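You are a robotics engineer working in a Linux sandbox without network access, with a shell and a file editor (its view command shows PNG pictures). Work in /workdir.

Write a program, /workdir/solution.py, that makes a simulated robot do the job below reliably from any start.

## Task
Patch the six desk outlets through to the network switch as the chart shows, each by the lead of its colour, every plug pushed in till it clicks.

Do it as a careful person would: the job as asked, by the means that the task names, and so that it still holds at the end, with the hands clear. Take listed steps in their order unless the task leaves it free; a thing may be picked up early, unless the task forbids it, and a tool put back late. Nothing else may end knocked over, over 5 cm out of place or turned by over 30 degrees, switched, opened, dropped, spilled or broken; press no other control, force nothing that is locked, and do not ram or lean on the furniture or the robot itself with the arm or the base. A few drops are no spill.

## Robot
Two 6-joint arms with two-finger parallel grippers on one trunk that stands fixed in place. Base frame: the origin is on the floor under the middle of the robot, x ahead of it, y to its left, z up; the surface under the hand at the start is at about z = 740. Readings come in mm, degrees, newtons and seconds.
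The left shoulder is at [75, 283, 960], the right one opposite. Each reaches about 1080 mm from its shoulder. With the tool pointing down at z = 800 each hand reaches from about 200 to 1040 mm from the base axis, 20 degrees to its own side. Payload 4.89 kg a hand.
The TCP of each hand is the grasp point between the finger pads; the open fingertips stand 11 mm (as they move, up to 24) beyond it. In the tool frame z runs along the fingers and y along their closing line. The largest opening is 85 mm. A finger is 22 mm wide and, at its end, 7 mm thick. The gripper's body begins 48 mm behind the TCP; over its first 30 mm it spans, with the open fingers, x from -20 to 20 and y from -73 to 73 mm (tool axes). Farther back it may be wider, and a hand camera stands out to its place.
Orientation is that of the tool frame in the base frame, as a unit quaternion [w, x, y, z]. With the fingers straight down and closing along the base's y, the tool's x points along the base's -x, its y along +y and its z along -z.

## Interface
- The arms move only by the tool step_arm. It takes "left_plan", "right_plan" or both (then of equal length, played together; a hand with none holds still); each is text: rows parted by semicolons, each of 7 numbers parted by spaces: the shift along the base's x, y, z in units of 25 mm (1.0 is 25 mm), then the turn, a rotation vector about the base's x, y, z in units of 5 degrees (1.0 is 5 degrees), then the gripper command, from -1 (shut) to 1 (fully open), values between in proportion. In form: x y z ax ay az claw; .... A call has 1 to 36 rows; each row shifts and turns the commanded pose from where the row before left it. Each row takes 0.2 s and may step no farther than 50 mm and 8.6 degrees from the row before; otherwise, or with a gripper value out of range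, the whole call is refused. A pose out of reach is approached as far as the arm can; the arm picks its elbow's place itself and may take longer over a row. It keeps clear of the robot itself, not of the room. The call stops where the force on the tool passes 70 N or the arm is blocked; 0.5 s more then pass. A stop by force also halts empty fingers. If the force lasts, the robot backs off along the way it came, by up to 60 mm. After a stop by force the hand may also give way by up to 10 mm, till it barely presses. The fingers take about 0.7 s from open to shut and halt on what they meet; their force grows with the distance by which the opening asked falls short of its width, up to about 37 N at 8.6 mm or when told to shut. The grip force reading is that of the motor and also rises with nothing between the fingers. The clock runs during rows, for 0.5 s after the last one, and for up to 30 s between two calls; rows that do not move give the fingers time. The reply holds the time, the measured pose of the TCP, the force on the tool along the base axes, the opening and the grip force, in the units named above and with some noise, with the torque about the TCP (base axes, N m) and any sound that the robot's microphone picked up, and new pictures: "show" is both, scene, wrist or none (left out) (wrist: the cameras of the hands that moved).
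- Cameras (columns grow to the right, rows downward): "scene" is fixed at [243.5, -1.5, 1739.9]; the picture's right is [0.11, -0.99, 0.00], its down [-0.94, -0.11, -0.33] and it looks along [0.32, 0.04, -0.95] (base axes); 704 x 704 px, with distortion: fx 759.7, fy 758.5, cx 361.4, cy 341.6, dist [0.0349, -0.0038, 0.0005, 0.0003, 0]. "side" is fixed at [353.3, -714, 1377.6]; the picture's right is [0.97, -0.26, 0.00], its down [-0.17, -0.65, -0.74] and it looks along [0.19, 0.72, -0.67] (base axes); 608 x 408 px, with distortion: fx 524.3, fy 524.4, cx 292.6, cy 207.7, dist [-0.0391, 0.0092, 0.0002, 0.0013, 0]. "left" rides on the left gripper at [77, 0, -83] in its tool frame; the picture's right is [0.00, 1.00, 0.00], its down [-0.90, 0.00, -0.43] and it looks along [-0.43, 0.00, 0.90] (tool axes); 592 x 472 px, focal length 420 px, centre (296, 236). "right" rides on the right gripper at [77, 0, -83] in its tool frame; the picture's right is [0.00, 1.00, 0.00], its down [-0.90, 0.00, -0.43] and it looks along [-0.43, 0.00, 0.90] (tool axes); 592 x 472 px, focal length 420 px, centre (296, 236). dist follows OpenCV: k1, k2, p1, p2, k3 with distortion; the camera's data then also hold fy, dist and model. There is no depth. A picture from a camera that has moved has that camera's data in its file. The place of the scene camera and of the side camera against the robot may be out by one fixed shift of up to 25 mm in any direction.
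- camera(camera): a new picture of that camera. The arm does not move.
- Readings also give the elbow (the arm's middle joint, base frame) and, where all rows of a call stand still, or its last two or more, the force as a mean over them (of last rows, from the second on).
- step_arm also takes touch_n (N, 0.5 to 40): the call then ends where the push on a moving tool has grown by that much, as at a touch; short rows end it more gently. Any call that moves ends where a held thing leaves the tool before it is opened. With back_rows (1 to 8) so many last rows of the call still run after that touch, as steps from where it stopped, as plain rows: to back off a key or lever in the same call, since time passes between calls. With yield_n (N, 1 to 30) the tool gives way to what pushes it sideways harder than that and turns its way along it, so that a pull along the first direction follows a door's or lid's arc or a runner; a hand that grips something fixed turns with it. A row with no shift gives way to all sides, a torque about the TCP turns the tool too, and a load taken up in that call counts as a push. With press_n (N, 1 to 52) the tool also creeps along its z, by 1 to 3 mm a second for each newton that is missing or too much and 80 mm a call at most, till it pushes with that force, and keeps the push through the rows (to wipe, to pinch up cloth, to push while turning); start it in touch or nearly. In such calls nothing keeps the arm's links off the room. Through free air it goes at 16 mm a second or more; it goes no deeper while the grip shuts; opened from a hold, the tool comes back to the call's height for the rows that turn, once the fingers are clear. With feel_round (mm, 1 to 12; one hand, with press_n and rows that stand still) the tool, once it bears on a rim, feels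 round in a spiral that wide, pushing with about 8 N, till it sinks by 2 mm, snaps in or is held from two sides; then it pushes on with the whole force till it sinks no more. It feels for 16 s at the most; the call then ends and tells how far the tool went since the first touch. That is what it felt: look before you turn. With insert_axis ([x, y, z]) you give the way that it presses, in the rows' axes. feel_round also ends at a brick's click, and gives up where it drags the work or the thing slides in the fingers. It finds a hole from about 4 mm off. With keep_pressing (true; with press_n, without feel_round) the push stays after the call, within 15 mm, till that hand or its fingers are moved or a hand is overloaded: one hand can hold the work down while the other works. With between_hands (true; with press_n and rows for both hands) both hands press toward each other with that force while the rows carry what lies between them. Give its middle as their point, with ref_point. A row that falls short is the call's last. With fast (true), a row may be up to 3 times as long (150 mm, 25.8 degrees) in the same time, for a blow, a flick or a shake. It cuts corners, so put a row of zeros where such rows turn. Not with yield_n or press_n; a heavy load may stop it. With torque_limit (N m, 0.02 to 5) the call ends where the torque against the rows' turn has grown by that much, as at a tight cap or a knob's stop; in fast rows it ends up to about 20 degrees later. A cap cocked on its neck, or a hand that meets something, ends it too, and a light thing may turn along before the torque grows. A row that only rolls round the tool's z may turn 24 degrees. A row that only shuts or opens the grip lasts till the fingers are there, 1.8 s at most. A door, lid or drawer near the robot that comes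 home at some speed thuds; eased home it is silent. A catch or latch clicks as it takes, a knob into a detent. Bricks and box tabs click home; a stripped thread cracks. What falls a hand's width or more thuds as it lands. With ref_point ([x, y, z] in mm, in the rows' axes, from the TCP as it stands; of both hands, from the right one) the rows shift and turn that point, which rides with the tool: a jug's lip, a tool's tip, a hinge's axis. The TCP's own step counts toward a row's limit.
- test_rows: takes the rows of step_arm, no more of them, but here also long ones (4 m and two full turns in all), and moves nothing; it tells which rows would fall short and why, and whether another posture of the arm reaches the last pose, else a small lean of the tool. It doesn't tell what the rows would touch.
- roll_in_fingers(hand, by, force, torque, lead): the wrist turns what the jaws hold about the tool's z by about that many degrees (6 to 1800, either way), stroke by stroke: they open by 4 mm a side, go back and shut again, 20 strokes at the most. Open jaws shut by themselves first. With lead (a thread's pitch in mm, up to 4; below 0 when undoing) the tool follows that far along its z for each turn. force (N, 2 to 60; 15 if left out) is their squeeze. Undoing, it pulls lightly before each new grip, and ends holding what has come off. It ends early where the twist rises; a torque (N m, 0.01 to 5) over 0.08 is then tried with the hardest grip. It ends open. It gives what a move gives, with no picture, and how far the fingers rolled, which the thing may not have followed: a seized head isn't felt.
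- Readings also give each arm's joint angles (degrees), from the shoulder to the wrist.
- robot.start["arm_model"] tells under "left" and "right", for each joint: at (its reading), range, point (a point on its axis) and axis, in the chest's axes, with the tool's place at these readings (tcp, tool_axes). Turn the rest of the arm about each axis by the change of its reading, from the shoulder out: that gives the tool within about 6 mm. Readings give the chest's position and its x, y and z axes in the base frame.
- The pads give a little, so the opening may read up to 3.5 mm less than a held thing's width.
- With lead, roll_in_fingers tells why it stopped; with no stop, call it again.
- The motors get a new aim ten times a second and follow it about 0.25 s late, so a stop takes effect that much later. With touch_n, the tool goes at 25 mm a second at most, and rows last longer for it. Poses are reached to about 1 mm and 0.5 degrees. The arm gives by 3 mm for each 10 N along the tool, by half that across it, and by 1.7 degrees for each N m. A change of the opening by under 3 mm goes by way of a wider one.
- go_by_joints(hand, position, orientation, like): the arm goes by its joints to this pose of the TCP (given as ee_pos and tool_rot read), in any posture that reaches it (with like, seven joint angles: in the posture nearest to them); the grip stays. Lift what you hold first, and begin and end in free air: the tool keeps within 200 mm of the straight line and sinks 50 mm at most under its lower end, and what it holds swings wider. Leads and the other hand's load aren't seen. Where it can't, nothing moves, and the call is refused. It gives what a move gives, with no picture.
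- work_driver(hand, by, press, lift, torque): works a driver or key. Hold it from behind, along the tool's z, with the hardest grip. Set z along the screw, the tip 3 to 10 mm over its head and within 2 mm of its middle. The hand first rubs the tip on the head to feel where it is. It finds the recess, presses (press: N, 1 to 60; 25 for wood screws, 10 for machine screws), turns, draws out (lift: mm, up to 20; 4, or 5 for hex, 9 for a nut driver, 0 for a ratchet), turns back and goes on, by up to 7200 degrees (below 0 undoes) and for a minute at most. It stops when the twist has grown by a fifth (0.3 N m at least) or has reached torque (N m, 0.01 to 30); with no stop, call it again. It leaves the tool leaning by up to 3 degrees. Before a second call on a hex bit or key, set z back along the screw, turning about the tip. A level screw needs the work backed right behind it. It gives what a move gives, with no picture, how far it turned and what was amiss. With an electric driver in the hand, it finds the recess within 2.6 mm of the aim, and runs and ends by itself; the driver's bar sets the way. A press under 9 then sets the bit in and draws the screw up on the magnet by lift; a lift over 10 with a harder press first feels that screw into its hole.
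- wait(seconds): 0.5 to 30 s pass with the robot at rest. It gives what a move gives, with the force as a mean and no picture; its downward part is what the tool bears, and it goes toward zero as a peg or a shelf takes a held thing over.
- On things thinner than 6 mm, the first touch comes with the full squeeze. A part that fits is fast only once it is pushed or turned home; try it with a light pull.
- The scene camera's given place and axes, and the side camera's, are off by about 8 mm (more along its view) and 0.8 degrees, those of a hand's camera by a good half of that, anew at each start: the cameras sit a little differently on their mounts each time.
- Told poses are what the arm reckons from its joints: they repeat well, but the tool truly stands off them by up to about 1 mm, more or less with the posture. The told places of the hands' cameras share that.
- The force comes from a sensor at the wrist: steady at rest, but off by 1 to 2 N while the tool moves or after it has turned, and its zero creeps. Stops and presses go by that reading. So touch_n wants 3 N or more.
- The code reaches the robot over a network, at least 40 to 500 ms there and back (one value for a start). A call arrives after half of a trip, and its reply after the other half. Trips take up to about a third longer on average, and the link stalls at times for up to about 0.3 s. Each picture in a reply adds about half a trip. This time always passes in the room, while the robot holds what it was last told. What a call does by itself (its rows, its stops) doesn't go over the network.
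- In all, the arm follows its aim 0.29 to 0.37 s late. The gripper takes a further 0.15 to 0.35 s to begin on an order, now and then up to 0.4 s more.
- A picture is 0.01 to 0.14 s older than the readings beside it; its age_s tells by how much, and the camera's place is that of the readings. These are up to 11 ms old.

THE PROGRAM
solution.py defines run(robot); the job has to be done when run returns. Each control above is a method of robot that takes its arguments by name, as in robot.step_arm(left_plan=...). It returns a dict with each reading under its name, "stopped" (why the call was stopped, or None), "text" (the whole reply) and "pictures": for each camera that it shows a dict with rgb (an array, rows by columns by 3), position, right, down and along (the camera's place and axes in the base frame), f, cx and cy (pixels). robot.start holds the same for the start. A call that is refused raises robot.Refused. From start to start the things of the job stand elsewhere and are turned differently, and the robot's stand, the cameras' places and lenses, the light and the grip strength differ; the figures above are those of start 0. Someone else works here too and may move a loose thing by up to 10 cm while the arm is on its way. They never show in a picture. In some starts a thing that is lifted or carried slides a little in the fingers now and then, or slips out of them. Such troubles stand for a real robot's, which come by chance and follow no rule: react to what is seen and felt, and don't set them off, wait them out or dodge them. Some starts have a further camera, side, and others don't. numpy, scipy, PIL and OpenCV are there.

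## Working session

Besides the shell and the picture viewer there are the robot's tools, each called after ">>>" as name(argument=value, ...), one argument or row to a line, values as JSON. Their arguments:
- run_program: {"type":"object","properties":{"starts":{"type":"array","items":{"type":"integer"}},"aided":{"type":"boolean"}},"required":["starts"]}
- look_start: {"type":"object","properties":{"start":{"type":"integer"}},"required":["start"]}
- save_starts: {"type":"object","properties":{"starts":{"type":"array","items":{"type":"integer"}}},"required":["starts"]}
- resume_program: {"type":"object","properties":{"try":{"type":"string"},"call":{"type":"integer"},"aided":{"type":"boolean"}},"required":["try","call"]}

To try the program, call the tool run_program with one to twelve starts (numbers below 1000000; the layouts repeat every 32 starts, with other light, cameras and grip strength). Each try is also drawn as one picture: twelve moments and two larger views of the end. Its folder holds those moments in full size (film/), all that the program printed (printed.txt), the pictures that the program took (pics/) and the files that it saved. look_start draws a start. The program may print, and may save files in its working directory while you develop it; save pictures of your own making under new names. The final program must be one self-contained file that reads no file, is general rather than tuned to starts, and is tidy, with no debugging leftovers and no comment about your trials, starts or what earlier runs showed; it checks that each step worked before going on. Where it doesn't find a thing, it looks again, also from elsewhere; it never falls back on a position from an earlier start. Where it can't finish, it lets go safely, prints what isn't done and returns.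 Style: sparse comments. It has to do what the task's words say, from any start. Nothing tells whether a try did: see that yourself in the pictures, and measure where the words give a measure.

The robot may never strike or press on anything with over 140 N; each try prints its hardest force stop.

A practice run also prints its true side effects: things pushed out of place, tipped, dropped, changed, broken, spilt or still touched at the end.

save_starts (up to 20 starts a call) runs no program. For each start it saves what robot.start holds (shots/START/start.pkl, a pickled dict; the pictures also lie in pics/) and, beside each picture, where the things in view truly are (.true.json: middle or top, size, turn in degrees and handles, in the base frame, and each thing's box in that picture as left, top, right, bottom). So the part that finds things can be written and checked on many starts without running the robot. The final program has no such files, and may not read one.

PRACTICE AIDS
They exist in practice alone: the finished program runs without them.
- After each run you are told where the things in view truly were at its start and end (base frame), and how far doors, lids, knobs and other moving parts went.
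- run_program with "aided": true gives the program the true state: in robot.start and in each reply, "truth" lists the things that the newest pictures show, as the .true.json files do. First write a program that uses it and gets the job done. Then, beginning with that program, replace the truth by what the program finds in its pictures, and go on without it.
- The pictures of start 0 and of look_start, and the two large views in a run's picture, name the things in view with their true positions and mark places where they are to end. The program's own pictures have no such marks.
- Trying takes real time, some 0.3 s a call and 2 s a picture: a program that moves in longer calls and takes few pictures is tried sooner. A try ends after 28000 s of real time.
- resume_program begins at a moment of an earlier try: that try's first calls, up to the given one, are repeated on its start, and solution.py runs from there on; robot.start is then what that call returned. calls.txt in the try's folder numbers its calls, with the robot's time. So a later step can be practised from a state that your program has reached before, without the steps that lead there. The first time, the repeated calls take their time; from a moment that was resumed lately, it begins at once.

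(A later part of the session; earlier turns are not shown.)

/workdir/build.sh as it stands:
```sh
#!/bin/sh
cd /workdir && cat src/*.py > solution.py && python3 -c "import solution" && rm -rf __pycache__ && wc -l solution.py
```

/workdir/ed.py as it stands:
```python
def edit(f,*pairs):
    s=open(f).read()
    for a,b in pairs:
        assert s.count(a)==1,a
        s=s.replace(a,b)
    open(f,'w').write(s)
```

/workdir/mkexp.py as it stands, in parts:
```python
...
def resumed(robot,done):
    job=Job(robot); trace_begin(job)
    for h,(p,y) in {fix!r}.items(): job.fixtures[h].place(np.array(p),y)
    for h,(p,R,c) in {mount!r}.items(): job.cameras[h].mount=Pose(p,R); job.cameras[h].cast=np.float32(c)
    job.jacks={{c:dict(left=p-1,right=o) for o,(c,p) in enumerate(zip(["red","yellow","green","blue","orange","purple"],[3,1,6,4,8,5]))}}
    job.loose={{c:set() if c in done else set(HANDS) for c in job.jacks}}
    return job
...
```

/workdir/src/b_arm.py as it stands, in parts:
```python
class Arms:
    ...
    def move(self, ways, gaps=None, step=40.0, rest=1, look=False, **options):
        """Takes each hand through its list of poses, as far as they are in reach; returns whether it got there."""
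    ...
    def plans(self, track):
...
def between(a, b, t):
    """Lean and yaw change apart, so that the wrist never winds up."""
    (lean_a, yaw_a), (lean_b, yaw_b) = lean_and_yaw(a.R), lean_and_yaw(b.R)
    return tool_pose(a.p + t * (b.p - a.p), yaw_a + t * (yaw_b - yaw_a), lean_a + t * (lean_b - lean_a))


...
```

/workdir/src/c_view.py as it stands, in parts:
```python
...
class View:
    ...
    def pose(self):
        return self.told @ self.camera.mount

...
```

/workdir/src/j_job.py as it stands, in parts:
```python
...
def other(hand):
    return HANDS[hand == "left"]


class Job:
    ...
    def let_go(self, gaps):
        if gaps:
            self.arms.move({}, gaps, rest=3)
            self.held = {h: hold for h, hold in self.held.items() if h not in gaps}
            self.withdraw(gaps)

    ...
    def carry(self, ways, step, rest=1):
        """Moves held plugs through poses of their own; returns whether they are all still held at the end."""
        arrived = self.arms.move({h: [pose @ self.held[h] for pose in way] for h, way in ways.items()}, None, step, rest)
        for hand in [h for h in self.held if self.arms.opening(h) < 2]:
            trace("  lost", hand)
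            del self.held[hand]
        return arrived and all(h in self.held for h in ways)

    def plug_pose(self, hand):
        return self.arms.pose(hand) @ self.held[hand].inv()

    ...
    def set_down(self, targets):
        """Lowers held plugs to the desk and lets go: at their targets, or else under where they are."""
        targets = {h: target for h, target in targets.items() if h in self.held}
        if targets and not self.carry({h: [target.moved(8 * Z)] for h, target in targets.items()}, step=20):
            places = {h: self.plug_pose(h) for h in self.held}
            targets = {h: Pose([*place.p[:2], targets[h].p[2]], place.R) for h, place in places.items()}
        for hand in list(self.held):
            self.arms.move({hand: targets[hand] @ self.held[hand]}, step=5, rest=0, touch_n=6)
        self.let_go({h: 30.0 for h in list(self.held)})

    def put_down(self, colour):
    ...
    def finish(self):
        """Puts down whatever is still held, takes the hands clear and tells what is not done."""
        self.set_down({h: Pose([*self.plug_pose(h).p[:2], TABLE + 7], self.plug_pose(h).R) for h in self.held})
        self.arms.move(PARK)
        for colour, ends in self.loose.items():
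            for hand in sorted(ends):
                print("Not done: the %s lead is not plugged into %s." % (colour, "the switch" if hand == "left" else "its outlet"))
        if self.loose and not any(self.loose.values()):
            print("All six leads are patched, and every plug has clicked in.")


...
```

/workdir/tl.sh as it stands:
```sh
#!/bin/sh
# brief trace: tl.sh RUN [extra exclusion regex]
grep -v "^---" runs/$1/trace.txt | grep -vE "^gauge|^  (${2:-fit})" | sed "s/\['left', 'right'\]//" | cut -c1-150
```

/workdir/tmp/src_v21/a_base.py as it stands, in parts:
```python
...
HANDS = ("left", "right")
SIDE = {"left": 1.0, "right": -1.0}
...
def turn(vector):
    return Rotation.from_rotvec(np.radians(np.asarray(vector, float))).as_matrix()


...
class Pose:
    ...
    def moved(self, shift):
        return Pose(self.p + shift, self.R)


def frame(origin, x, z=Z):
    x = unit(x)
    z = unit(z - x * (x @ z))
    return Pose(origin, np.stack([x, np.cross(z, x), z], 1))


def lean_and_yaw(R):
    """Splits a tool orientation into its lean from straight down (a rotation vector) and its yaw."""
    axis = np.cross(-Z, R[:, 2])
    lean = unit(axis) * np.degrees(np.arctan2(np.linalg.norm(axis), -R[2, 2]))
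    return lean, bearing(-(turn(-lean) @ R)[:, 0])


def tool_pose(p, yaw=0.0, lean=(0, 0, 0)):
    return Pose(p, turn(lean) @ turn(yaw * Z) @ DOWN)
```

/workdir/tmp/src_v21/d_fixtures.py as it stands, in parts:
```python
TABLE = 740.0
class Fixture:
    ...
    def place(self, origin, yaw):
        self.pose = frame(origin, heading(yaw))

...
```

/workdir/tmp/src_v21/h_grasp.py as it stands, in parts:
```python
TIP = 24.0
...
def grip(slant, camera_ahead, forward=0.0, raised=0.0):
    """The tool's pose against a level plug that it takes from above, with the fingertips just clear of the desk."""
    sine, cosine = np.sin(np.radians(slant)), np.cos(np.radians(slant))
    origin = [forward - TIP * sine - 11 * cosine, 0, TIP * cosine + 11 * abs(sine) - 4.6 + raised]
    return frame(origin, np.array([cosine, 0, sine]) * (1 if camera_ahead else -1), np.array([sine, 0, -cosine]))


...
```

```bash
cd /workdir && cat src/f_leads.py src/g_plug.py src/h_grasp.py
```

```text
def thin_parts(tinted, grain):
    """The mask of a lead's colour, without specks and without things too broad to be a lead."""
    mask = (tinted > 0.5).astype(np.uint8)
    broad = cv2.morphologyEx((tinted > 0.25).astype(np.uint8), cv2.MORPH_OPEN, disc(23 / grain))
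    mask[cv2.dilate(broad, disc(31 / grain)) > 0] = 0
    mask = cv2.morphologyEx(cv2.morphologyEx(mask, cv2.MORPH_CLOSE, disc(3 / grain)), cv2.MORPH_OPEN, disc(2.5 / grain))
    _, areas, labels = blobs(mask)
    return np.append(False, areas * grain ** 2 > 25)[labels].astype(np.uint8)


def centre_line(mask, cover, grain):
    """The longest course along a mask, which may pass under what `cover` marks, as pixels 2 mm apart."""
    spots = np.argwhere(mask)[:, ::-1]
    cells = np.unique(spots * grain // 3, axis=0, return_inverse=True)[1].ravel()
    if len(spots) * grain ** 2 < 150 or cells.max() > 3000:
        return None
    spots = np.stack([np.bincount(cells, c) for c in spots.T], 1) / np.bincount(cells)[:, None]
    apart = np.linalg.norm(spots[:, None] - spots, axis=-1) * grain
    links = np.where(apart < 8, apart, 0)
    bare = cv2.dilate(cover | mask, disc(9 / grain)) == 0
    for a, b in zip(*minimum_spanning_tree(apart).nonzero()):
        if 8 <= apart[a, b] < 220:
            u, v = np.linspace(spots[a], spots[b], 30).round().astype(int).T
            links[a, b] = apart[a, b] * (bare[v, u].mean() < 0.25 + 8 / apart[a, b])
    links = sparse.csr_matrix(links)
    courses, groups = [], connected_components(links, directed=False)[1]
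    for group in np.argsort(-np.bincount(groups))[:3]:
        reach = [(groups == group) * 1.0]
        for _ in range(3):
            reach.append(np.nan_to_num(dijkstra(links, False, np.argmax(reach[-1])), posinf=-1))
        courses.append((reach[-1].max(), reach[-1], reach[-2]))
    length, forth, back = max(courses, key=lambda c: c[0])
    if length < 30:
        return None
    on = (forth >= 0) & (forth + back < length + 20)
    marks, spots = (forth - back + length)[on] / 2, spots[on]
    weights = np.exp(-0.5 * ((marks[:, None] - marks) / 3.0) ** 2)
    weights /= weights.sum(1, keepdims=True)
    marks, spots = weights @ marks, weights @ spots
    order = np.argsort(marks)
    return np.stack([np.interp(np.arange(marks.min(), marks.max(), 2.0), marks[order], c[order]) for c in spots.T], 1)


def plug_at_end(line, mask, sheet):
    """The rough pose of the plug at a course's last point, or None if the course ends without one."""
    spots = sheet.point(np.argwhere(mask)[:, ::-1])
    place = frame(line[-1], line[-4] - line[max(-16, -len(line))])
    for _ in range(3):
        local = place.inv()(spots)
        near = local[(np.abs(local[:, 1]) < 10) & (local[:, 0] > -36) & (local[:, 0] < 12)]
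        if len(near) < 10:
            return None
        front = np.percentile(near[:, 0], 98)
        boot, neck = near[near[:, 0] > front - 11], near[near[:, 0] < front - 20]
        if len(neck):
            place = frame(place([front, boot[:, 1].mean(), 0]), place.R @ (boot.mean(0) - neck.mean(0)))
    return place if len(boot) * sheet.grain ** 2 > 80 else None


class Lead:
    """A lead as it lies: its course from the left end to the right, and its plugs."""

    def __init__(self, colour, line, desk):
        sheet, mask = desk.sheet, desk.masks[colour]
        self.colour = colour
        self.line = sheet.point(line if sheet.point(line[0])[1] > sheet.point(line[-1])[1] else line[::-1])
        self.length = 2.0 * len(line)
        self.plugs = {"left": plug_at_end(self.line[::-1], mask, sheet), "right": plug_at_end(self.line, mask, sheet)}
        u, v = sheet.pixel(self.line).round().astype(int).T
        noses = [plug([a, 0, 0]) for plug in self.plugs.values() if plug for a in range(-6, 9, 2)]
        self.body = np.vstack([self.line, *noses])
        self.seen = np.append(desk.tints[colour][v, u], [0.7] * len(noses))

    def crossings_under(self, other):
        """At how many places the other lead lies on this one."""
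        apart, nearest = cKDTree(other.body).query(self.body)
        places, count = ndimage.label(ndimage.binary_closing(apart < 3.5, np.ones(5)) | (apart < 3.5))
        return sum((self.seen - other.seen[nearest])[places == k + 1].min() < -0.4 for k in range(count))


class Desk:
    """The leads on a patch of the desk, as some views show them."""

    def __init__(self, views, sheet, switch, outlets):
        self.sheet, self.rooms = sheet, {}
        hsv = hsv_of(sheet.draw(views, switch.hides))
        behind = sheet.map(lambda points: outlets.pose.inv()(points)[..., 0] > 110)
        self.tints = {c: tint(hsv, c) * ~behind for c in COLOURS}
        self.masks = {c: thin_parts(self.tints[c], sheet.grain) for c in COLOURS}
        unseen = (hsv[..., 2] < 1) | (sheet.map(outlets.distance) < 12)
        self.cover = (unseen | np.any(list(self.masks.values()), 0)).astype(np.uint8)

    def lead(self, colour):
        line = centre_line(self.masks[colour], self.cover, self.sheet.grain)
        return None if line is None else Lead(colour, line, self)

    def room(self, points, colour):
        """How far each point is from the leads of other colours."""
        if colour not in self.rooms:
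            others = np.any([mask for c, mask in self.masks.items() if c != colour], 0)
            self.rooms[colour] = cv2.distanceTransform((~others).astype(np.uint8), cv2.DIST_L2, 3) * self.sheet.grain
        return ndimage.map_coordinates(self.rooms[colour], self.sheet.pixel(points).T[::-1], order=1, mode="nearest")


def prism(*sections, bevel=0.0):
    """The corners of a body given by its cross sections (x, half width, bottom, top)."""
    return np.unique([(x, side * (half - bevel * k), z) for x, half, bottom, top in sections for side in (-1, 1)
                      for k in (0, 1) for z in (bottom + bevel * (1 - k), top - bevel * (1 - k))], axis=0)


BOOT = prism((0, 6.8, -5.5, 5.5), (-11.8, 6.7, -5.6, 5.6), (-17.8, 3.8, -4.1, 4.1), bevel=0.9)
NECK = prism((-17.8, 3.7, -4, 4), (-24, 3.3, -3.3, 3.3), (-32, 2.9, -2.9, 2.9), bevel=1.2)
NOSE = prism((0, 5.85, -3.8, 3.8), (8, 5.85, -3.8, 3.8))
LATCH = prism((6.5, 1.75, 4, 5), (-8.1, 1.75, 6.5, 7.5))


class Silhouette:
    """The coloured part of a plug as one view shows it, to be compared with a plug's shape."""

    def __init__(self, view, colour, rough):
        self.view = view
        hsv = hsv_of(view.rgb, 0.6)
        self.scale = view.f[0] / np.linalg.norm(rough.p - view.pose.p)
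        window = view.project(rough(prism((12, 15, -5, 5), (-27, 15, -5, 5))))
        inside = cv2.fillConvexPoly(np.zeros(hsv.shape[:2], np.uint8), cv2.convexHull(window.astype(np.int32)), 1)
        step = max(1, int(self.scale / 1.2))
        self.pixels = np.argwhere(inside[::step, ::step])[:, ::-1] * step
        u, v = self.pixels.T
        tinted = tint(hsv, colour)
        chroma = hsv[..., 1] * hsv[..., 2] * (tinted > 0.02)
        share = chroma / (cv2.dilate(chroma, disc(2.5 * self.scale)) + 1)
        seen = cv2.morphologyEx(np.minimum(2 * tinted, ramp(share, 0.2, 0.65)), cv2.MORPH_CLOSE, disc(3))
        others = np.max([tint(hsv[v, u], c) for c in COLOURS if c != colour], 0)
        self.seen, self.weight = seen[v, u], step / self.scale * (1 - 0.6 * others)

    def depth_in(self, corners):
        hull = cv2.convexHull(self.view.project(corners).astype(np.float32))[:, 0].astype(float)
        edges = np.roll(hull, -1, 0) - hull
        inward = edges[:, ::-1] * [-1, 1] / (np.linalg.norm(edges, axis=1, keepdims=True) + 1e-9)
        return (inward @ self.pixels.T - (hull * inward).sum(1)[:, None]).min(0)

    def misfit(self, plug, swell):
        eye = plug.inv()(self.view.pose.p)
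        depth = np.maximum(self.depth_in(plug(BOOT)), self.depth_in(plug(NECK)))
        for part, in_front in ((NOSE, eye[0] > 0), (LATCH, eye[2] > 5)):
            if in_front:
                depth = np.minimum(depth, -self.depth_in(plug(part)))
        return (ramp(depth + swell, -1.1, 1.1) - self.seen) * self.weight


def nearest_point(starts, directions):
    across = [np.eye(3) - np.outer(d, d) for d in directions]
    return np.linalg.solve(sum(across), sum(a @ s for a, s in zip(across, starts)))


def refine(function, x, steps, rounds):
    """Gauss-Newton with given difference steps; returns the parameters and the sum of squares."""
    x, now = np.array(x, float), function(x)
    for _ in range(rounds):
        slopes = np.stack([function(x + step) - now for step in np.diag(steps)], 1)
        change = -steps * np.linalg.solve(slopes.T @ slopes + 1e-3 * np.eye(len(x)), slopes.T @ now)
        trials = [(x + share * change, function(x + share * change)) for share in (1.0, 2.0)]
        better, then = min(trials, key=lambda t: t[1] @ t[1])
        if then @ then > 0.998 * now @ now:
            break
        x, now = better, then
    return x, now @ now


def fit_plug(views, colour, rough):
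    """A plug's pose, how many quarter turns it is rolled from latch up, and the misfit in mm2 for each view."""
    silhouettes = [Silhouette(view, colour, rough) for view in views]

    def pose_of(x, quarters):
        return Pose(x[:3], turn(x[3] * Z) @ turn(x[4] * Y) @ turn((x[5] + 90 * quarters) * X))

    def misfit(x, quarters):
        leanings = [(x[2] - rough.p[2]) / 4, x[4] / 6, x[5] / 6, x[6] * 2]
        return np.concatenate([s.misfit(pose_of(x, quarters), x[6]) for s in silhouettes] + [leanings])

    steps, start = np.array([0.2, 0.2, 0.3, 0.8, 1.5, 1.5, 0.2]), [*rough.p, bearing(rough.R[:, 0]), 0, 0, 0]
    start = refine(lambda x: misfit(x, 2), start, steps, 6)[0]
    fits = [(*refine(lambda x: misfit(x, q), [*start[:5], 0, 0], steps, 8), q) for q in range(4)]
    x, cost, quarters = min(fits, key=lambda fit: fit[1])
    trace("  fit", colour, x[:6].round(1), [round(f[1]) for f in fits])
    rest = TABLE + (6.8 if quarters % 2 else 5.4)
    if x[2] < rest + 2.0 and abs(x[4]) < 7 and abs(x[5]) < 18:
        free = [0, 1, 3, 6]
        x[[2, 4, 5]] = rest, 0, 0
        x[free] = refine(lambda y: misfit([y[0], y[1], rest, y[2], 0, 0, y[3]], quarters), x[free], steps[free], 6)[0]
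    return pose_of(x, quarters), quarters, cost / len(views)


def slide_in_hand(view, colour, plug):
    """How a held plug sits against where it is thought to be, and the misfit in mm2."""
    silhouette = Silhouette(view, colour, plug)

    def misfit(x):
        return np.append(silhouette.misfit(plug @ Pose(x[:3], turn(x[3] * Y)), x[4]), x * [0.5, 2, 0.7, 0.15, 2])

    steps = np.array([0.2, 0.2, 0.3, 1.5, 0.2])
    x, cost = min((refine(misfit, np.array([along, 0, 0, 0, 0.0]), steps, 10) for along in (-5, 0, 5)), key=lambda fit: fit[1])
    trace("  in hand", x.round(1), round(cost))
    return Pose([x[0], 0, x[2]], turn(x[3] * Y)), cost


def find_plug(views, desks, colour, near):
    """The rough pose of a plug close to an expected one, from where its end lies in each view."""
    ends = []
    for desk in desks:
        lead = desk.lead(colour)
        plugs = [p for p in (lead.plugs.values() if lead else ()) if p and p.R[:, 0] @ near.R[:, 0] > 0.5]
        plugs = [p for p in plugs if np.linalg.norm(p.p - near.p) < 60]
        if not plugs:
            return None
        ends.append(min(plugs, key=lambda p: np.linalg.norm(p.p - near.p)))
    rays = [unit(end.p - view.pose.p) for end, view in zip(ends, views)]
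    place = nearest_point([end.p for end in ends], rays)
    if not TABLE - 6 < place[2] < TABLE + 100:
        return None
    if place[2] < TABLE + 12:
        place = np.mean([end.p + ray * (TABLE + 5.5 - end.p[2]) / ray[2] for end, ray in zip(ends, rays)], 0)
    return frame(place, sum(end.R[:, 0] for end in ends))


TIP = 24.0
SHUT = 0.0


def grip(slant, camera_ahead, forward=0.0, raised=0.0):
    """The tool's pose against a level plug that it takes from above, with the fingertips just clear of the desk."""
    sine, cosine = np.sin(np.radians(slant)), np.cos(np.radians(slant))
    origin = [forward - TIP * sine - 11 * cosine, 0, TIP * cosine + 11 * abs(sine) - 4.6 + raised]
    return frame(origin, np.array([cosine, 0, sine]) * (1 if camera_ahead else -1), np.array([sine, 0, -cosine]))


PATCH_GRIP = {"left": grip(0, False, -1.0), "right": grip(36, True, 0.5)}


def hand_outline(gap):
    """Points on the outside of the hand and its camera, in the tool frame."""
    rings = np.array([(TIP, 11, gap / 2 + 7), (-2, 11, gap / 2 + 9), (-14, 14, gap / 2 + 22), (-30, 19, gap / 2 + 38),
                      (-60, 20, 68), (-78, 36, 60), (-150, 45, 45)])
    rings = np.stack([np.interp(np.arange(0, 6.01, 0.25), range(7), column) for column in rings.T], 1)
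    body = [(a * x, b * y, z) for z, x, y in rings for a, b in itertools.product((-1, 0, 1), repeat=2)]
    return np.vstack([body, LENS(list(itertools.product((-16, 16), (-16, 16), (-26, 4))))])


def fingertips(gap, width):
    """Points on the ends of the fingers, all the way that they sweep as they shut on a thing."""
    across = np.arange(width / 2 + 1.5, gap / 2 + 7.6, 1.5)
    return np.array([(x, side * y, TIP) for x in np.linspace(-11, 11, 9) for side in (-1, 1) for y in across])


class Handle:
    """A place at which a lead can be taken: a plug, or the cable some way back from one.

    `level` is its frame with z up; `quarters` is how far the lead is rolled there from latch up."""

    def __init__(self, colour, pose, quarters, desks, back=0.0):
        self.colour, self.pose, self.quarters, self.desks, self.back = colour, pose, quarters, desks, back
        self.level = pose @ Pose(R=turn(-90 * quarters * X))
        self.width = 5.5 if back else 11.0 if quarters % 2 else 13.7

    def opening_for(self, tool, fixtures):
        """The widest opening with which the hand can come down here, or None."""
        for gap in np.array([14, 10, 7]) + max(self.width, 11):
            outline, tips = tool(hand_outline(gap)), tool(fingertips(gap, self.width))
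            low = tips[tips[:, 2] < TABLE + 5.7]
            if (min(fixture.distance(outline).min() for fixture in fixtures) > 2 and outline[-8:, 2].min() > TABLE + 25
                    and all((desk.room(low, self.colour) > 0).all() for desk in self.desks)):
                return gap
        return None


class Grasp:
    def __init__(self, handle, tool, gap, slant=0):
        self.handle, self.tool, self.gap, self.slant = handle, tool, gap, slant

    def above(self, height):
        return self.tool.moved(height * Z)

    def hold(self, tool):
        """The tool's pose in the plug's frame once the fingers have shut there, which centres the plug between them."""
        found = self.handle.level.inv() @ tool
        flat = np.array([1.0, 0.0, 1.0])
        return Pose(R=turn(-90 * self.handle.quarters * X)) @ frame(found.p * flat, found.R[:, 0] * flat, found.R[:, 2] * flat)
```

```bash
cd /workdir && ./tl.sh 027_start57 "fit|jack" | head -150; ls runs/027_start57
```

```text
t=40 red    r560
  relay right [ 775. -255.  780.] back 0.0 q 1 z 799.8 21.0 0
  at [-0.2  0.4 -0. ]
  shut [(10.8, 35.6)]
  ! test 30 right hand would fall short: row 21, 22, 23 (row 21: the arm would meet the other arm; short by 32.0 mm and 0.0 degrees; no clear posture 
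  ! test 32 right hand would fall short: row 1, 2, 3, 4, 5, 6, 7, 8 (row 1: the arm would meet the other arm; short by 17.0 mm and 0.0 degrees; no cle
  ! test 34 right hand would fall short: row 2, 3, 4, 5, 6, 7, 8, 9, 10, 11, 12, 13, 14, 15, 16, 17, 18, 19, 20, 21, 22, 23, 24 (row 2: the arm would 
  ! call 36 None ['heard: thud']
  ! test 37 right hand would fall short: row 1, 2 (row 1: the arm would meet the other arm; short by 22.0 mm and 0.0 degrees; another posture of the a
t=104 red    
  at [0.2 0.4 0.5] [ 0.5 -0.1  0.2]
  shut [(13.6, 35.8), (13.6, 35.6)]
  in hand [-0.4  0.4  0.3 -3.1  0.2] 28
  in hand [-0.3 -0.   0.3 -4.2 -0.2] 20
  push left -6.8:2 -5.7:8 -4.5:11 -3.5:15 0.0:13 click
  seated red left [ 0.3 -0.3  0.4] [-20.  -1.   4.]
  push right -7.2:2 -6.4:6 -5.9:10 -4.5:12 -3.8:15 -0.4:14 click
  seated red right [-0.3  0.3  1.3] [-15.   4.  -1.]
t=185 yellow    
  at [ 0.8 -0.7  0.7] [0.  0.4 0.3]
  shut [(13.6, 36.2), (13.6, 35.7)]
  in hand [-0.1  0.1  0.3 -0.4  0.1] 68
  in hand [-0.2 -0.3 -0.  -4.8 -0.4] 25
  push left -7.2:3 -6.0:7 -4.8:11 -3.5:15 -0.4:12 click
  seated yellow left [-0.1 -0.4  0.8] [-21.   2.   3.]
  push right -7.8:2 -6.3:4 -5.8:9 -4.9:12 -3.8:14 -0.3:12 click
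  seated yellow right [-0.1  0.   1.1] [-13.   5.  -1.]
t=267 green    
  relay right [ 751. -292.  745.] back 0.0 q 0 z 764.8 27.7 0
  at [-0.2 -0.1 -0.3]
  shut [(13.6, 35.4)]
t=324 green    
  at [0.2 0.1 0.3] [-0.3  0.2  0.2]
  shut [(13.6, 35.5), (13.6, 36.5)]
  in hand [-0.7  0.6 -0.1 -0.2 -0.1] 38
  in hand [ 0.2 -0.3 -0.4 -1.9 -0.7] 42
  push left -6.5:2 -5.6:7 -4.3:11 -3.3:16 0.4:13 click
  seated green left [ 0.5 -0.6  0.8] [-18.  -1.   3.]
  push right -7.0:3 -6.2:5 -5.8:8 -4.6:11 -4.0:14 -0.7:13 click
  seated green right [-0.2 -0.2  1.3] [-14.   5.  -1.]
t=407 blue    
  patch grasp left 27.7 True
  relay right [ 609. -263.  745.] back 0.0 q 0 z 764.8 27.7 0
  at [-0.  -0.1 -0.6]
  shut [(13.6, 35.8)]
t=464 blue    
  at [0.4 0.  0.3] [0.4 0.6 0.1]
  shut [(13.6, 36.2), (13.6, 35.9)]
  in hand [ 0.1  0.6 -0.3  0.2 -0.5] 30
  in hand [-0.  -0.1 -0.5 -3.5 -1.1] 19
  push left -6.9:2 -5.7:8 -4.5:12 -3.4:16 -0.1:13 click
  seated blue left [-0.  -0.6  0.6] [-19.   1.   2.]
  push right -7.2:3 -6.3:6 -5.8:10 -4.8:12 -4.3:15 -0.6:14 click
  seated blue right [-0.4 -0.   1.6] [-15.   5.  -1.]
t=544 orange    
  patch grasp left None True
  relay right [ 698. -264.  745.] back 0.0 q 0 z 764.8 27.7 0
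  at [-0.3  0.3 -0.1]
  shut [(13.6, 35.9)]
t=602 orange    
  at [ 0.5  0.5 -0.2] [0.1 0.1 0.2]
  shut [(13.6, 36.0), (13.6, 35.8)]
  in hand [-1.9  0.5  0.6  1.3  0.1] 48
  in hand [ 0.2 -0.3 -0.1 -4.3 -0.3] 22
  push left -6.7:3 -5.8:7 -4.5:11 -3.6:15 -0.2:12 click
  seated orange left [-0.1 -0.6  1.1] [-19.   3.   5.]
  push right -7.2:3 -6.6:6 -6.0:9 -4.9:11 -4.2:16 -0.5:13 click
  seated orange right [-0.5 -0.2  1.5] [-14.   3.  -1.]
t=682 purple    
  at [-0.5  0.3  0.1] [-0.2 -0.1  0.5]
  shut [(13.6, 35.6), (13.6, 35.7)]
  in hand [-0.2  0.5 -0.2 -1.  -0.4] 31
  in hand [-0.3 -0.2 -0.1 -3.2 -0.8] 31
  push left -6.9:2 -5.8:7 -4.6:11 -3.5:15 -0.1:12 click
  seated purple left [ 0.1 -0.5  0.7] [-19.   2.   3.]
  push right -7.5:2 -6.2:5 -5.5:9 -4.5:12 -3.8:15 -0.3:12 click
  seated purple right [-0.2 -0.3  1.3] [-14.   3.  -1.]
END t=776 {'snap': 12, 'pop': 0} {}
calls.txt
desk015.jpg
desk042.jpg
desk081.jpg
desk120.jpg
desk141.jpg
desk180.jpg
desk201.jpg
desk240.jpg
desk261.jpg
desk300.jpg
film
film.png
log.pkl
pics
printed.txt
solution.py
trace.txt
```

```bash
cd /workdir && sed -n 14,42p runs/027_start57/calls.txt | cut -c1-260; python3 -c "
import pickle
L=pickle.load(open('runs/027_start57/log.pkl','rb')); print(L['fix'])"; grep -n "test" runs/027_start57/trace.txt
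```

```text
14 36.9 s test_rows
15 40.1 s step_arm
16 44.3 s test_rows
17 48.6 s step_arm
18 49.7 s test_rows
19 52.3 s step_arm
20 53.7 s test_rows
21 56.3 s step_arm
22 57.5 s test_rows
23 60.1 s step_arm
24 61.4 s test_rows
25 65.1 s step_arm
26 67.7 s step_arm
27 70.6 s step_arm
28 71.1 s test_rows
29 79.5 s step_arm
30 80.0 s test_rows
31 85.4 s step_arm
32 85.9 s test_rows
33 87.4 s step_arm
34 87.9 s test_rows
35 89.7 s step_arm
36 92.3 s step_arm
37 92.8 s test_rows
38 94.2 s step_arm
39 94.7 s test_rows
40 99.3 s step_arm
41 100.3 s test_rows
42 103.6 s step_arm
{'left': (array([754.95481206, 175.37398384, 786.26430674]), 0.019444224967308733), 'right': (array([ 784.16674949, -133.5764197 ,  779.88692058]), 0.23959402617758183)}
10:  ! test 30 right hand would fall short: row 21, 22, 23 (row 21: the arm would meet the other arm; short by 32.0 mm and 0.0 degrees; no clear posture reaches the 
11:  ! test 32 right hand would fall short: row 1, 2, 3, 4, 5, 6, 7, 8 (row 1: the arm would meet the other arm; short by 17.0 mm and 0.0 degrees; no clear posture r
12:  ! test 34 right hand would fall short: row 2, 3, 4, 5, 6, 7, 8, 9, 10, 11, 12, 13, 14, 15, 16, 17, 18, 19, 20, 21, 22, 23, 24 (row 2: the arm would meet the oth
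14:  ! test 37 right hand would fall short: row 1, 2 (row 1: the arm would meet the other arm; short by 22.0 mm and 0.0 degrees; another posture of the arm reaches t
```

View /workdir/runs/027_start57/film.png

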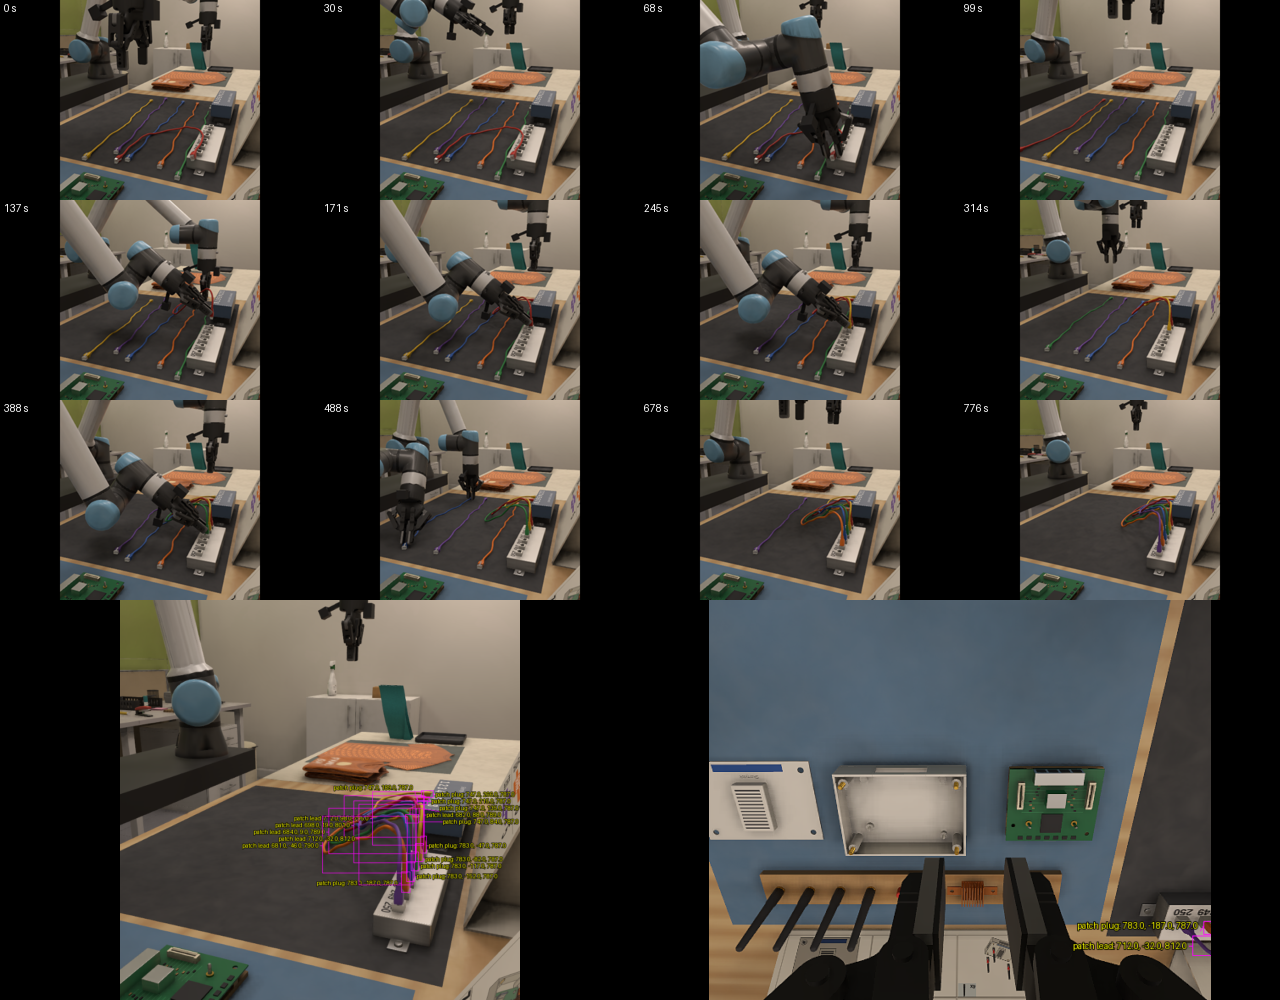

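```bash
cd /workdir && cat mkexp.py ed.py; cat exp_020.py | tail -30; grep -h "test" runs/02[3-7]_start*/trace.txt | cut -c1-150 | head -30; grep -c "test" runs/02[3-7]_start*/trace.txt | grep -v ":0"
```

```text
import sys,pickle,subprocess
run,body=sys.argv[1],open(sys.argv[2]).read()
subprocess.run('./build.sh')
L=pickle.load(open(f'runs/{run}/log.pkl','rb'))
fix={h:(list(map(float,v[0])),float(v[1])) for h,v in L['fix'].items()}
mount={h:[x.tolist() for x in v] for h,v in L['mount'].items()}
s=open('solution.py').read()+f'''
def resumed(robot,done):
    job=Job(robot); trace_begin(job)
    for h,(p,y) in {fix!r}.items(): job.fixtures[h].place(np.array(p),y)
    for h,(p,R,c) in {mount!r}.items(): job.cameras[h].mount=Pose(p,R); job.cameras[h].cast=np.float32(c)
    job.jacks={{c:dict(left=p-1,right=o) for o,(c,p) in enumerate(zip(["red","yellow","green","blue","orange","purple"],[3,1,6,4,8,5]))}}
    job.loose={{c:set() if c in done else set(HANDS) for c in job.jacks}}
    return job
'''+body
open('solution.py','w').write(s)
def edit(f,*pairs):
    s=open(f).read()
    for a,b in pairs:
        assert s.count(a)==1,a
        s=s.replace(a,b)
    open(f,'w').write(s)


def rows_needed(a, b, step):
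    (lean_a, yaw_a), (lean_b, yaw_b) = lean_and_yaw(a.R), lean_and_yaw(b.R)
    angle = np.hypot(np.linalg.norm(lean_b - lean_a), yaw_b - yaw_a)
    if max(np.linalg.norm(lean_a), np.linalg.norm(lean_b)) > 20:
        angle = max(angle, 0.85 * (np.linalg.norm(lean_b - lean_a) + abs(yaw_b - yaw_a)))
    return max(1, int(np.ceil(max(np.linalg.norm(b.p - a.p) / step, angle / 8))))


def trace_test(t): pass
def trace_reply(r):
    print(np.round(r['right_ee_pos'],1),r['right_wrist_force'],r['right_opening'],[l for l in r['text'].splitlines() if l.startswith('heard')])
def run(robot):
    arms=Arms(robot); h='right'; arms.gap[h]=0
    p=arms.pose(h); trace_reply(robot.start)
    arms.move({h:p},rest=2,look=True)
    arms.move({},{h:17.5},rest=3,look=True)
    p=arms.pose(h)
    arms.aim[h]=p
    top=p.moved([-2,0,23])
    arms.move({h:top},step=8,rest=2,look=True)
    arms.move({},{h:0},rest=3,look=True)
    for k in range(1,9):
        arms.move({h:top.moved(-2.5*k*Z)},rest=0)
        if arms.sounds['snap'] or arms.force(h)[2]>30: break
    arms.move({h:arms.aim[h]},rest=2,look=True)
    arms.move({h:Pose(arms.pose(h).p,top.R)})
    arms.move({},{h:21},rest=3)
    arms.move({h:arms.aim[h]@Pose([0,0,-30])},look=True)
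  ! test 24 left hand would fall short: row 2 (row 2: the arm would meet the other arm; short by 21.0 mm and 0.0 degrees; another posture of the arm r
  ! test 126 left hand would fall short: row 4, 6, 8 (row 4: joint 3 at its end (1 is at the shoulder); short by 22.0 mm and 0.0 degrees; no clear pos
  ! test 31 right hand would fall short: row 1, 2, 5, 7 (row 1: joint 3 at its end (1 is at the shoulder); short by 23.0 mm and 0.0 degrees; no clear 
  ! test 149 left hand would fall short: row 6, 7, 8 (row 6: joint 3 at its end (1 is at the shoulder); short by 11.0 mm and 0.0 degrees; no clear pos
  ! test 225 right hand would fall short: row 24, 25 (row 24: joint 3 at its end (1 is at the shoulder); short by 17.0 mm and 7.0 degrees; another pos
  ! test 18 right hand would fall short: row 15, 16 (row 15: joint 3 at its end (1 is at the shoulder); short by 35.0 mm and 5.0 degrees; no clear pos
  ! test 30 right hand would fall short: row 21, 22, 23 (row 21: the arm would meet the other arm; short by 32.0 mm and 0.0 degrees; no clear posture 
  ! test 32 right hand would fall short: row 1, 2, 3, 4, 5, 6, 7, 8 (row 1: the arm would meet the other arm; short by 17.0 mm and 0.0 degrees; no cle
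  ! test 34 right hand would fall short: row 2, 3, 4, 5, 6, 7, 8, 9, 10, 11, 12, 13, 14, 15, 16, 17, 18, 19, 20, 21, 22, 23, 24 (row 2: the arm would 
  ! test 37 right hand would fall short: row 1, 2 (row 1: the arm would meet the other arm; short by 22.0 mm and 0.0 degrees; another posture of the a
  ! test 256 left hand would fall short: row 26, 27 (row 26: joint 3 at its end (1 is at the shoulder); short by 5.0 mm and 1.0 degrees; another postu
  ! test 258 left hand would fall short: row 33, 34, 35, 36 (row 33: joint 3 at its end (1 is at the shoulder); short by 10.0 mm and 0.0 degrees; no c
  ! test 263 left hand would fall short: row 2, 4, 6, 8 (row 2: joint 3 at its end (1 is at the shoulder); short by 19.0 mm and 0.0 degrees; no clear 
  ! test 284 left hand would fall short: row 2 (row 2: the arm would meet the other arm; short by 22.0 mm and 0.0 degrees; another posture of the arm 
  ! test 257 left hand would fall short: row 8 (row 8: the arm would meet the robot's body; short by 20.0 mm and 2.0 degrees; no clear posture reaches
runs/025_start46/trace.txt:1
runs/026_start37/trace.txt:1
runs/026_start47/trace.txt:1
runs/026_start48/trace.txt:1
runs/026_start51/trace.txt:1
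runs/027_start55/trace.txt:1
runs/027_start57/trace.txt:4
runs/027_start58/trace.txt:4
runs/027_start60/trace.txt:1
```

```bash
cd /workdir && cat > tmp/body.py <<'EOF'

def run(robot):
    job=resumed(robot,[]); arms=job.arms
    def test(park,hand,target):
        o=other(hand)
        a={h:arms.pose(h) for h in HANDS}
        mid={o:tool_pose([park[0],park[1]*SIDE[o],park[2]]),hand:tool_pose([500,200*SIDE[hand],1000])}
        track=[a]+[{h:between(a[h],mid[h],t) for h in HANDS} for t in np.linspace(0,1,7)[1:]]
        track+=[{o:mid[o],hand:between(mid[hand],target.moved(300*Z),t)} for t in np.linspace(0,1,13)[1:]]
        track+=[{o:mid[o],hand:target.moved(z*Z)} for z in (250,200,150,100,50,0)]
        t=robot.test_rows(**arms.plans(track))['text']
        m=re.search(r"fall short: rows? (\d+).*?: (.*?);",t)
        return (m.group(1)+m.group(2)[-9:]) if m else 'ok'
    for park in ((480,540,1090),(430,620,1090),(380,680,1090),(560,600,1090)):
        for hand in HANDS:
            for x,y in ((330,310),(330,260),(450,310)):
                res=[]
                for q,ahead in itertools.product((0,1,3),(True,False)):
                    roll=(0,40,180,-40)[q]
                    hold=Pose(R=turn(-90*q*X))@grip(0,ahead,3.0)
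                    last=frame([x,-y*SIDE[hand],TABLE+15],-SIDE[hand]*Y)@Pose(R=turn(roll*X))
                    res.append(test(park,hand,last@hold))
                print(park,hand,x,y,res)
EOF
python3 mkexp.py 027_start57 tmp/body.py
```

```text
1350 solution.py
```

>>> resume_program(
  try="027_start57",
  call=15,
)

```text
start 57: the program ran to its end; ended at 123 s after 144 calls; force stops 0; side effects: none; picture: runs/028_start57/film.png
truly, at the start (base frame, mm): patch lead middle [680.0, -131.0, 761.0]; patch plug middle [775.0, -249.0, 780.0], turned -168.0 degrees; patch plug middle [588.0, -275.0, 747.0], turned -35.0 degrees; patch lead middle [479.0, -26.0, 743.0]; patch plug middle [457.0, 238.0, 745.0], turned -175.0 degrees; patch plug middle [501.0, -290.0, 745.0], turned 5.0 degrees; patch lead middle [744.0, -21.0, 743.0]; patch plug middle [738.0, 244.0, 745.0], turned -179.0 degrees; patch plug middle [751.0, -286.0, 745.0], turned 1.0 degrees; patch lead middle [609.0, 8.0, 743.0]; patch plug middle [603.0, 273.0, 745.0], turned -176.0 degrees; patch plug middle [609.0, -257.0, 745.0], turned 0.0 degrees; patch lead middle [685.0, 6.0, 743.0]; patch plug middle [671.0, 271.0, 745.0], turned -177.0 degrees; patch plug middle [697.0, -258.0, 745.0], turned 3.0 degrees; patch lead middle [536.0, 30.0, 743.0]
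truly, at the end (base frame, mm): patch lead middle [680.0, -131.0, 761.0]; patch plug middle [775.0, -249.0, 780.0], turned -168.0 degrees; patch plug middle [588.0, -275.0, 747.0], turned -35.0 degrees; patch lead middle [479.0, -26.0, 743.0]; patch plug middle [457.0, 238.0, 745.0], turned -175.0 degrees; patch plug middle [501.0, -290.0, 745.0], turned 5.0 degrees; patch lead middle [744.0, -21.0, 743.0]; patch plug middle [738.0, 244.0, 745.0], turned -179.0 degrees; patch plug middle [751.0, -286.0, 745.0], turned 1.0 degrees; patch lead middle [609.0, 8.0, 743.0]; patch plug middle [603.0, 273.0, 745.0], turned -176.0 degrees; patch plug middle [609.0, -257.0, 745.0], turned 0.0 degrees; patch lead middle [685.0, 6.0, 743.0]; patch plug middle [671.0, 271.0, 745.0], turned -177.0 degrees; patch plug middle [697.0, -258.0, 745.0], turned 3.0 degrees; patch lead middle [536.0, 30.0, 743.0]
(480, 540, 1090) left 330 310 ['ok', 'ok', '18shoulder)', '18shoulder)', '17other arm', '17other arm']
(480, 540, 1090) left 330 260 ['ok', 'ok', 'ok', 'ok', '17other arm', '17other arm']
(480, 540, 1090) left 450 310 ['ok', 'ok', '16shoulder)', '16shoulder)', '21other arm', '21other arm']
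(480, 540, 1090) right 330 310 ['ok', 'ok', '17other arm', '17other arm', '18shoulder)', '18shoulder)']
(480, 540, 1090) right 330 260 ['ok', 'ok', '17other arm', '17other arm', 'ok', 'ok']
(480, 540, 1090) right 450 310 ['ok', 'ok', '21other arm', '21other arm', '16shoulder)', '16shoulder)']
(430, 620, 1090) left 330 310 ['ok', 'ok', '18shoulder)', '18shoulder)', '16other arm', '16other arm']
(430, 620, 1090) left 330 260 ['ok', 'ok', 'ok', 'ok', '16other arm', '16other arm']
(430, 620, 1090) left 450 310 ['ok', 'ok', '16shoulder)', '16shoulder)', '21other arm', '21other arm']
(430, 620, 1090) right 330 310 ['ok', 'ok', '16other arm', '16other arm', '18shoulder)', '18shoulder)']
(430, 620, 1090) right 330 260 ['ok', 'ok', '16other arm', '16other arm', 'ok', 'ok']
(430, 620, 1090) right 450 310 ['ok', 'ok', '21other arm', '21other arm', '16shoulder)', '16shoulder)']
(380, 680, 1090) left 330 310 ['ok', 'ok', '18shoulder)', '18shoulder)', '15other arm', '15other arm']
(380, 680, 1090) left 330 260 ['ok', 'ok', 'ok', 'ok', '16other arm', '16other arm']
(380, 680, 1090) left 450 310 ['ok', 'ok', '16shoulder)', '16shoulder)', '18other arm', '18other arm']
(380, 680, 1090) right 330 310 ['ok', 'ok', '15other arm', '15other arm', '18shoulder)', '18shoulder)']
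(380, 680, 1090) right 330 260 ['ok', 'ok', '16other arm', '16other arm', 'ok', 'ok']
(380, 680, 1090) right 450 310 ['ok', 'ok', '18other arm', '18other arm', '16shoulder)', '16shoulder)']
(560, 600, 1090) left 330 310 ['ok', 'ok', '18shoulder)', '18shoulder)', '17other arm', '17other arm']
(560, 600, 1090) left 330 260 ['ok', 'ok', 'ok', 'ok', '18other arm', '18other arm']
(560, 600, 1090) left 450 310 ['ok', 'ok', '16shoulder)', '16shoulder)', '18other arm', '18other arm']
(560, 600, 1090) right 330 310 ['ok', 'ok', '17other arm', '17other arm', '18shoulder)', '18shoulder)']
(560, 600, 1090) right 330 260 ['ok', 'ok', '18other arm', '18other arm', 'ok', 'ok']
(560, 600, 1090) right 450 310 ['ok', 'ok', '18other arm', '18other arm', '16shoulder)', '16shoulder)']
```

```bash
cd /workdir && python3 - <<'EOF'
from ed import edit
edit('src/j_job.py',
('''        """Lowers held plugs to the desk and lets go: at their targets, or else under where they are."""
        targets = {h: target for h, target in targets.items() if h in self.held}
        if targets and not self.carry({h: [target.moved(8 * Z)] for h, target in targets.items()}, step=20):
            places = {h: self.plug_pose(h) for h in self.held}
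            targets = {h: Pose([*place.p[:2], targets[h].p[2]], place.R) for h, place in places.items()}
        for hand in list(self.held):
            self.arms.move({hand: targets[hand] @ self.held[hand]}, step=5, rest=0, touch_n=6)
        self.let_go({h: 30.0 for h in list(self.held)})
''','''        """Lowers held plugs to the desk and lets go: at their targets, or else with upright hands where they are."""
        arms, ways = self.arms, {h: [target.moved(8 * Z)] for h, target in targets.items() if h in self.held}
        arrived = ways and self.carry(ways, step=20)
        for hand, hold in self.held.items():
            if arrived:
                tool = targets[hand] @ hold
            else:
                tool = tool_pose([*arms.aim[hand].p[:2], TABLE + TIP + 1], lean_and_yaw(arms.aim[hand].R)[1])
                arms.move({hand: [Pose(arms.aim[hand].p, tool.R), tool.moved(100 * Z)]}, step=20)
            arms.move({hand: tool}, step=5, rest=0, touch_n=6)
        self.let_go(dict.fromkeys(self.held, 30.0))
'''),
('''        self.set_down({h: Pose([*self.plug_pose(h).p[:2], TABLE + 7], self.plug_pose(h).R) for h in self.held})
''','''        self.set_down({})
'''))
EOF
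./build.sh
```

```text
1353 solution.py
```

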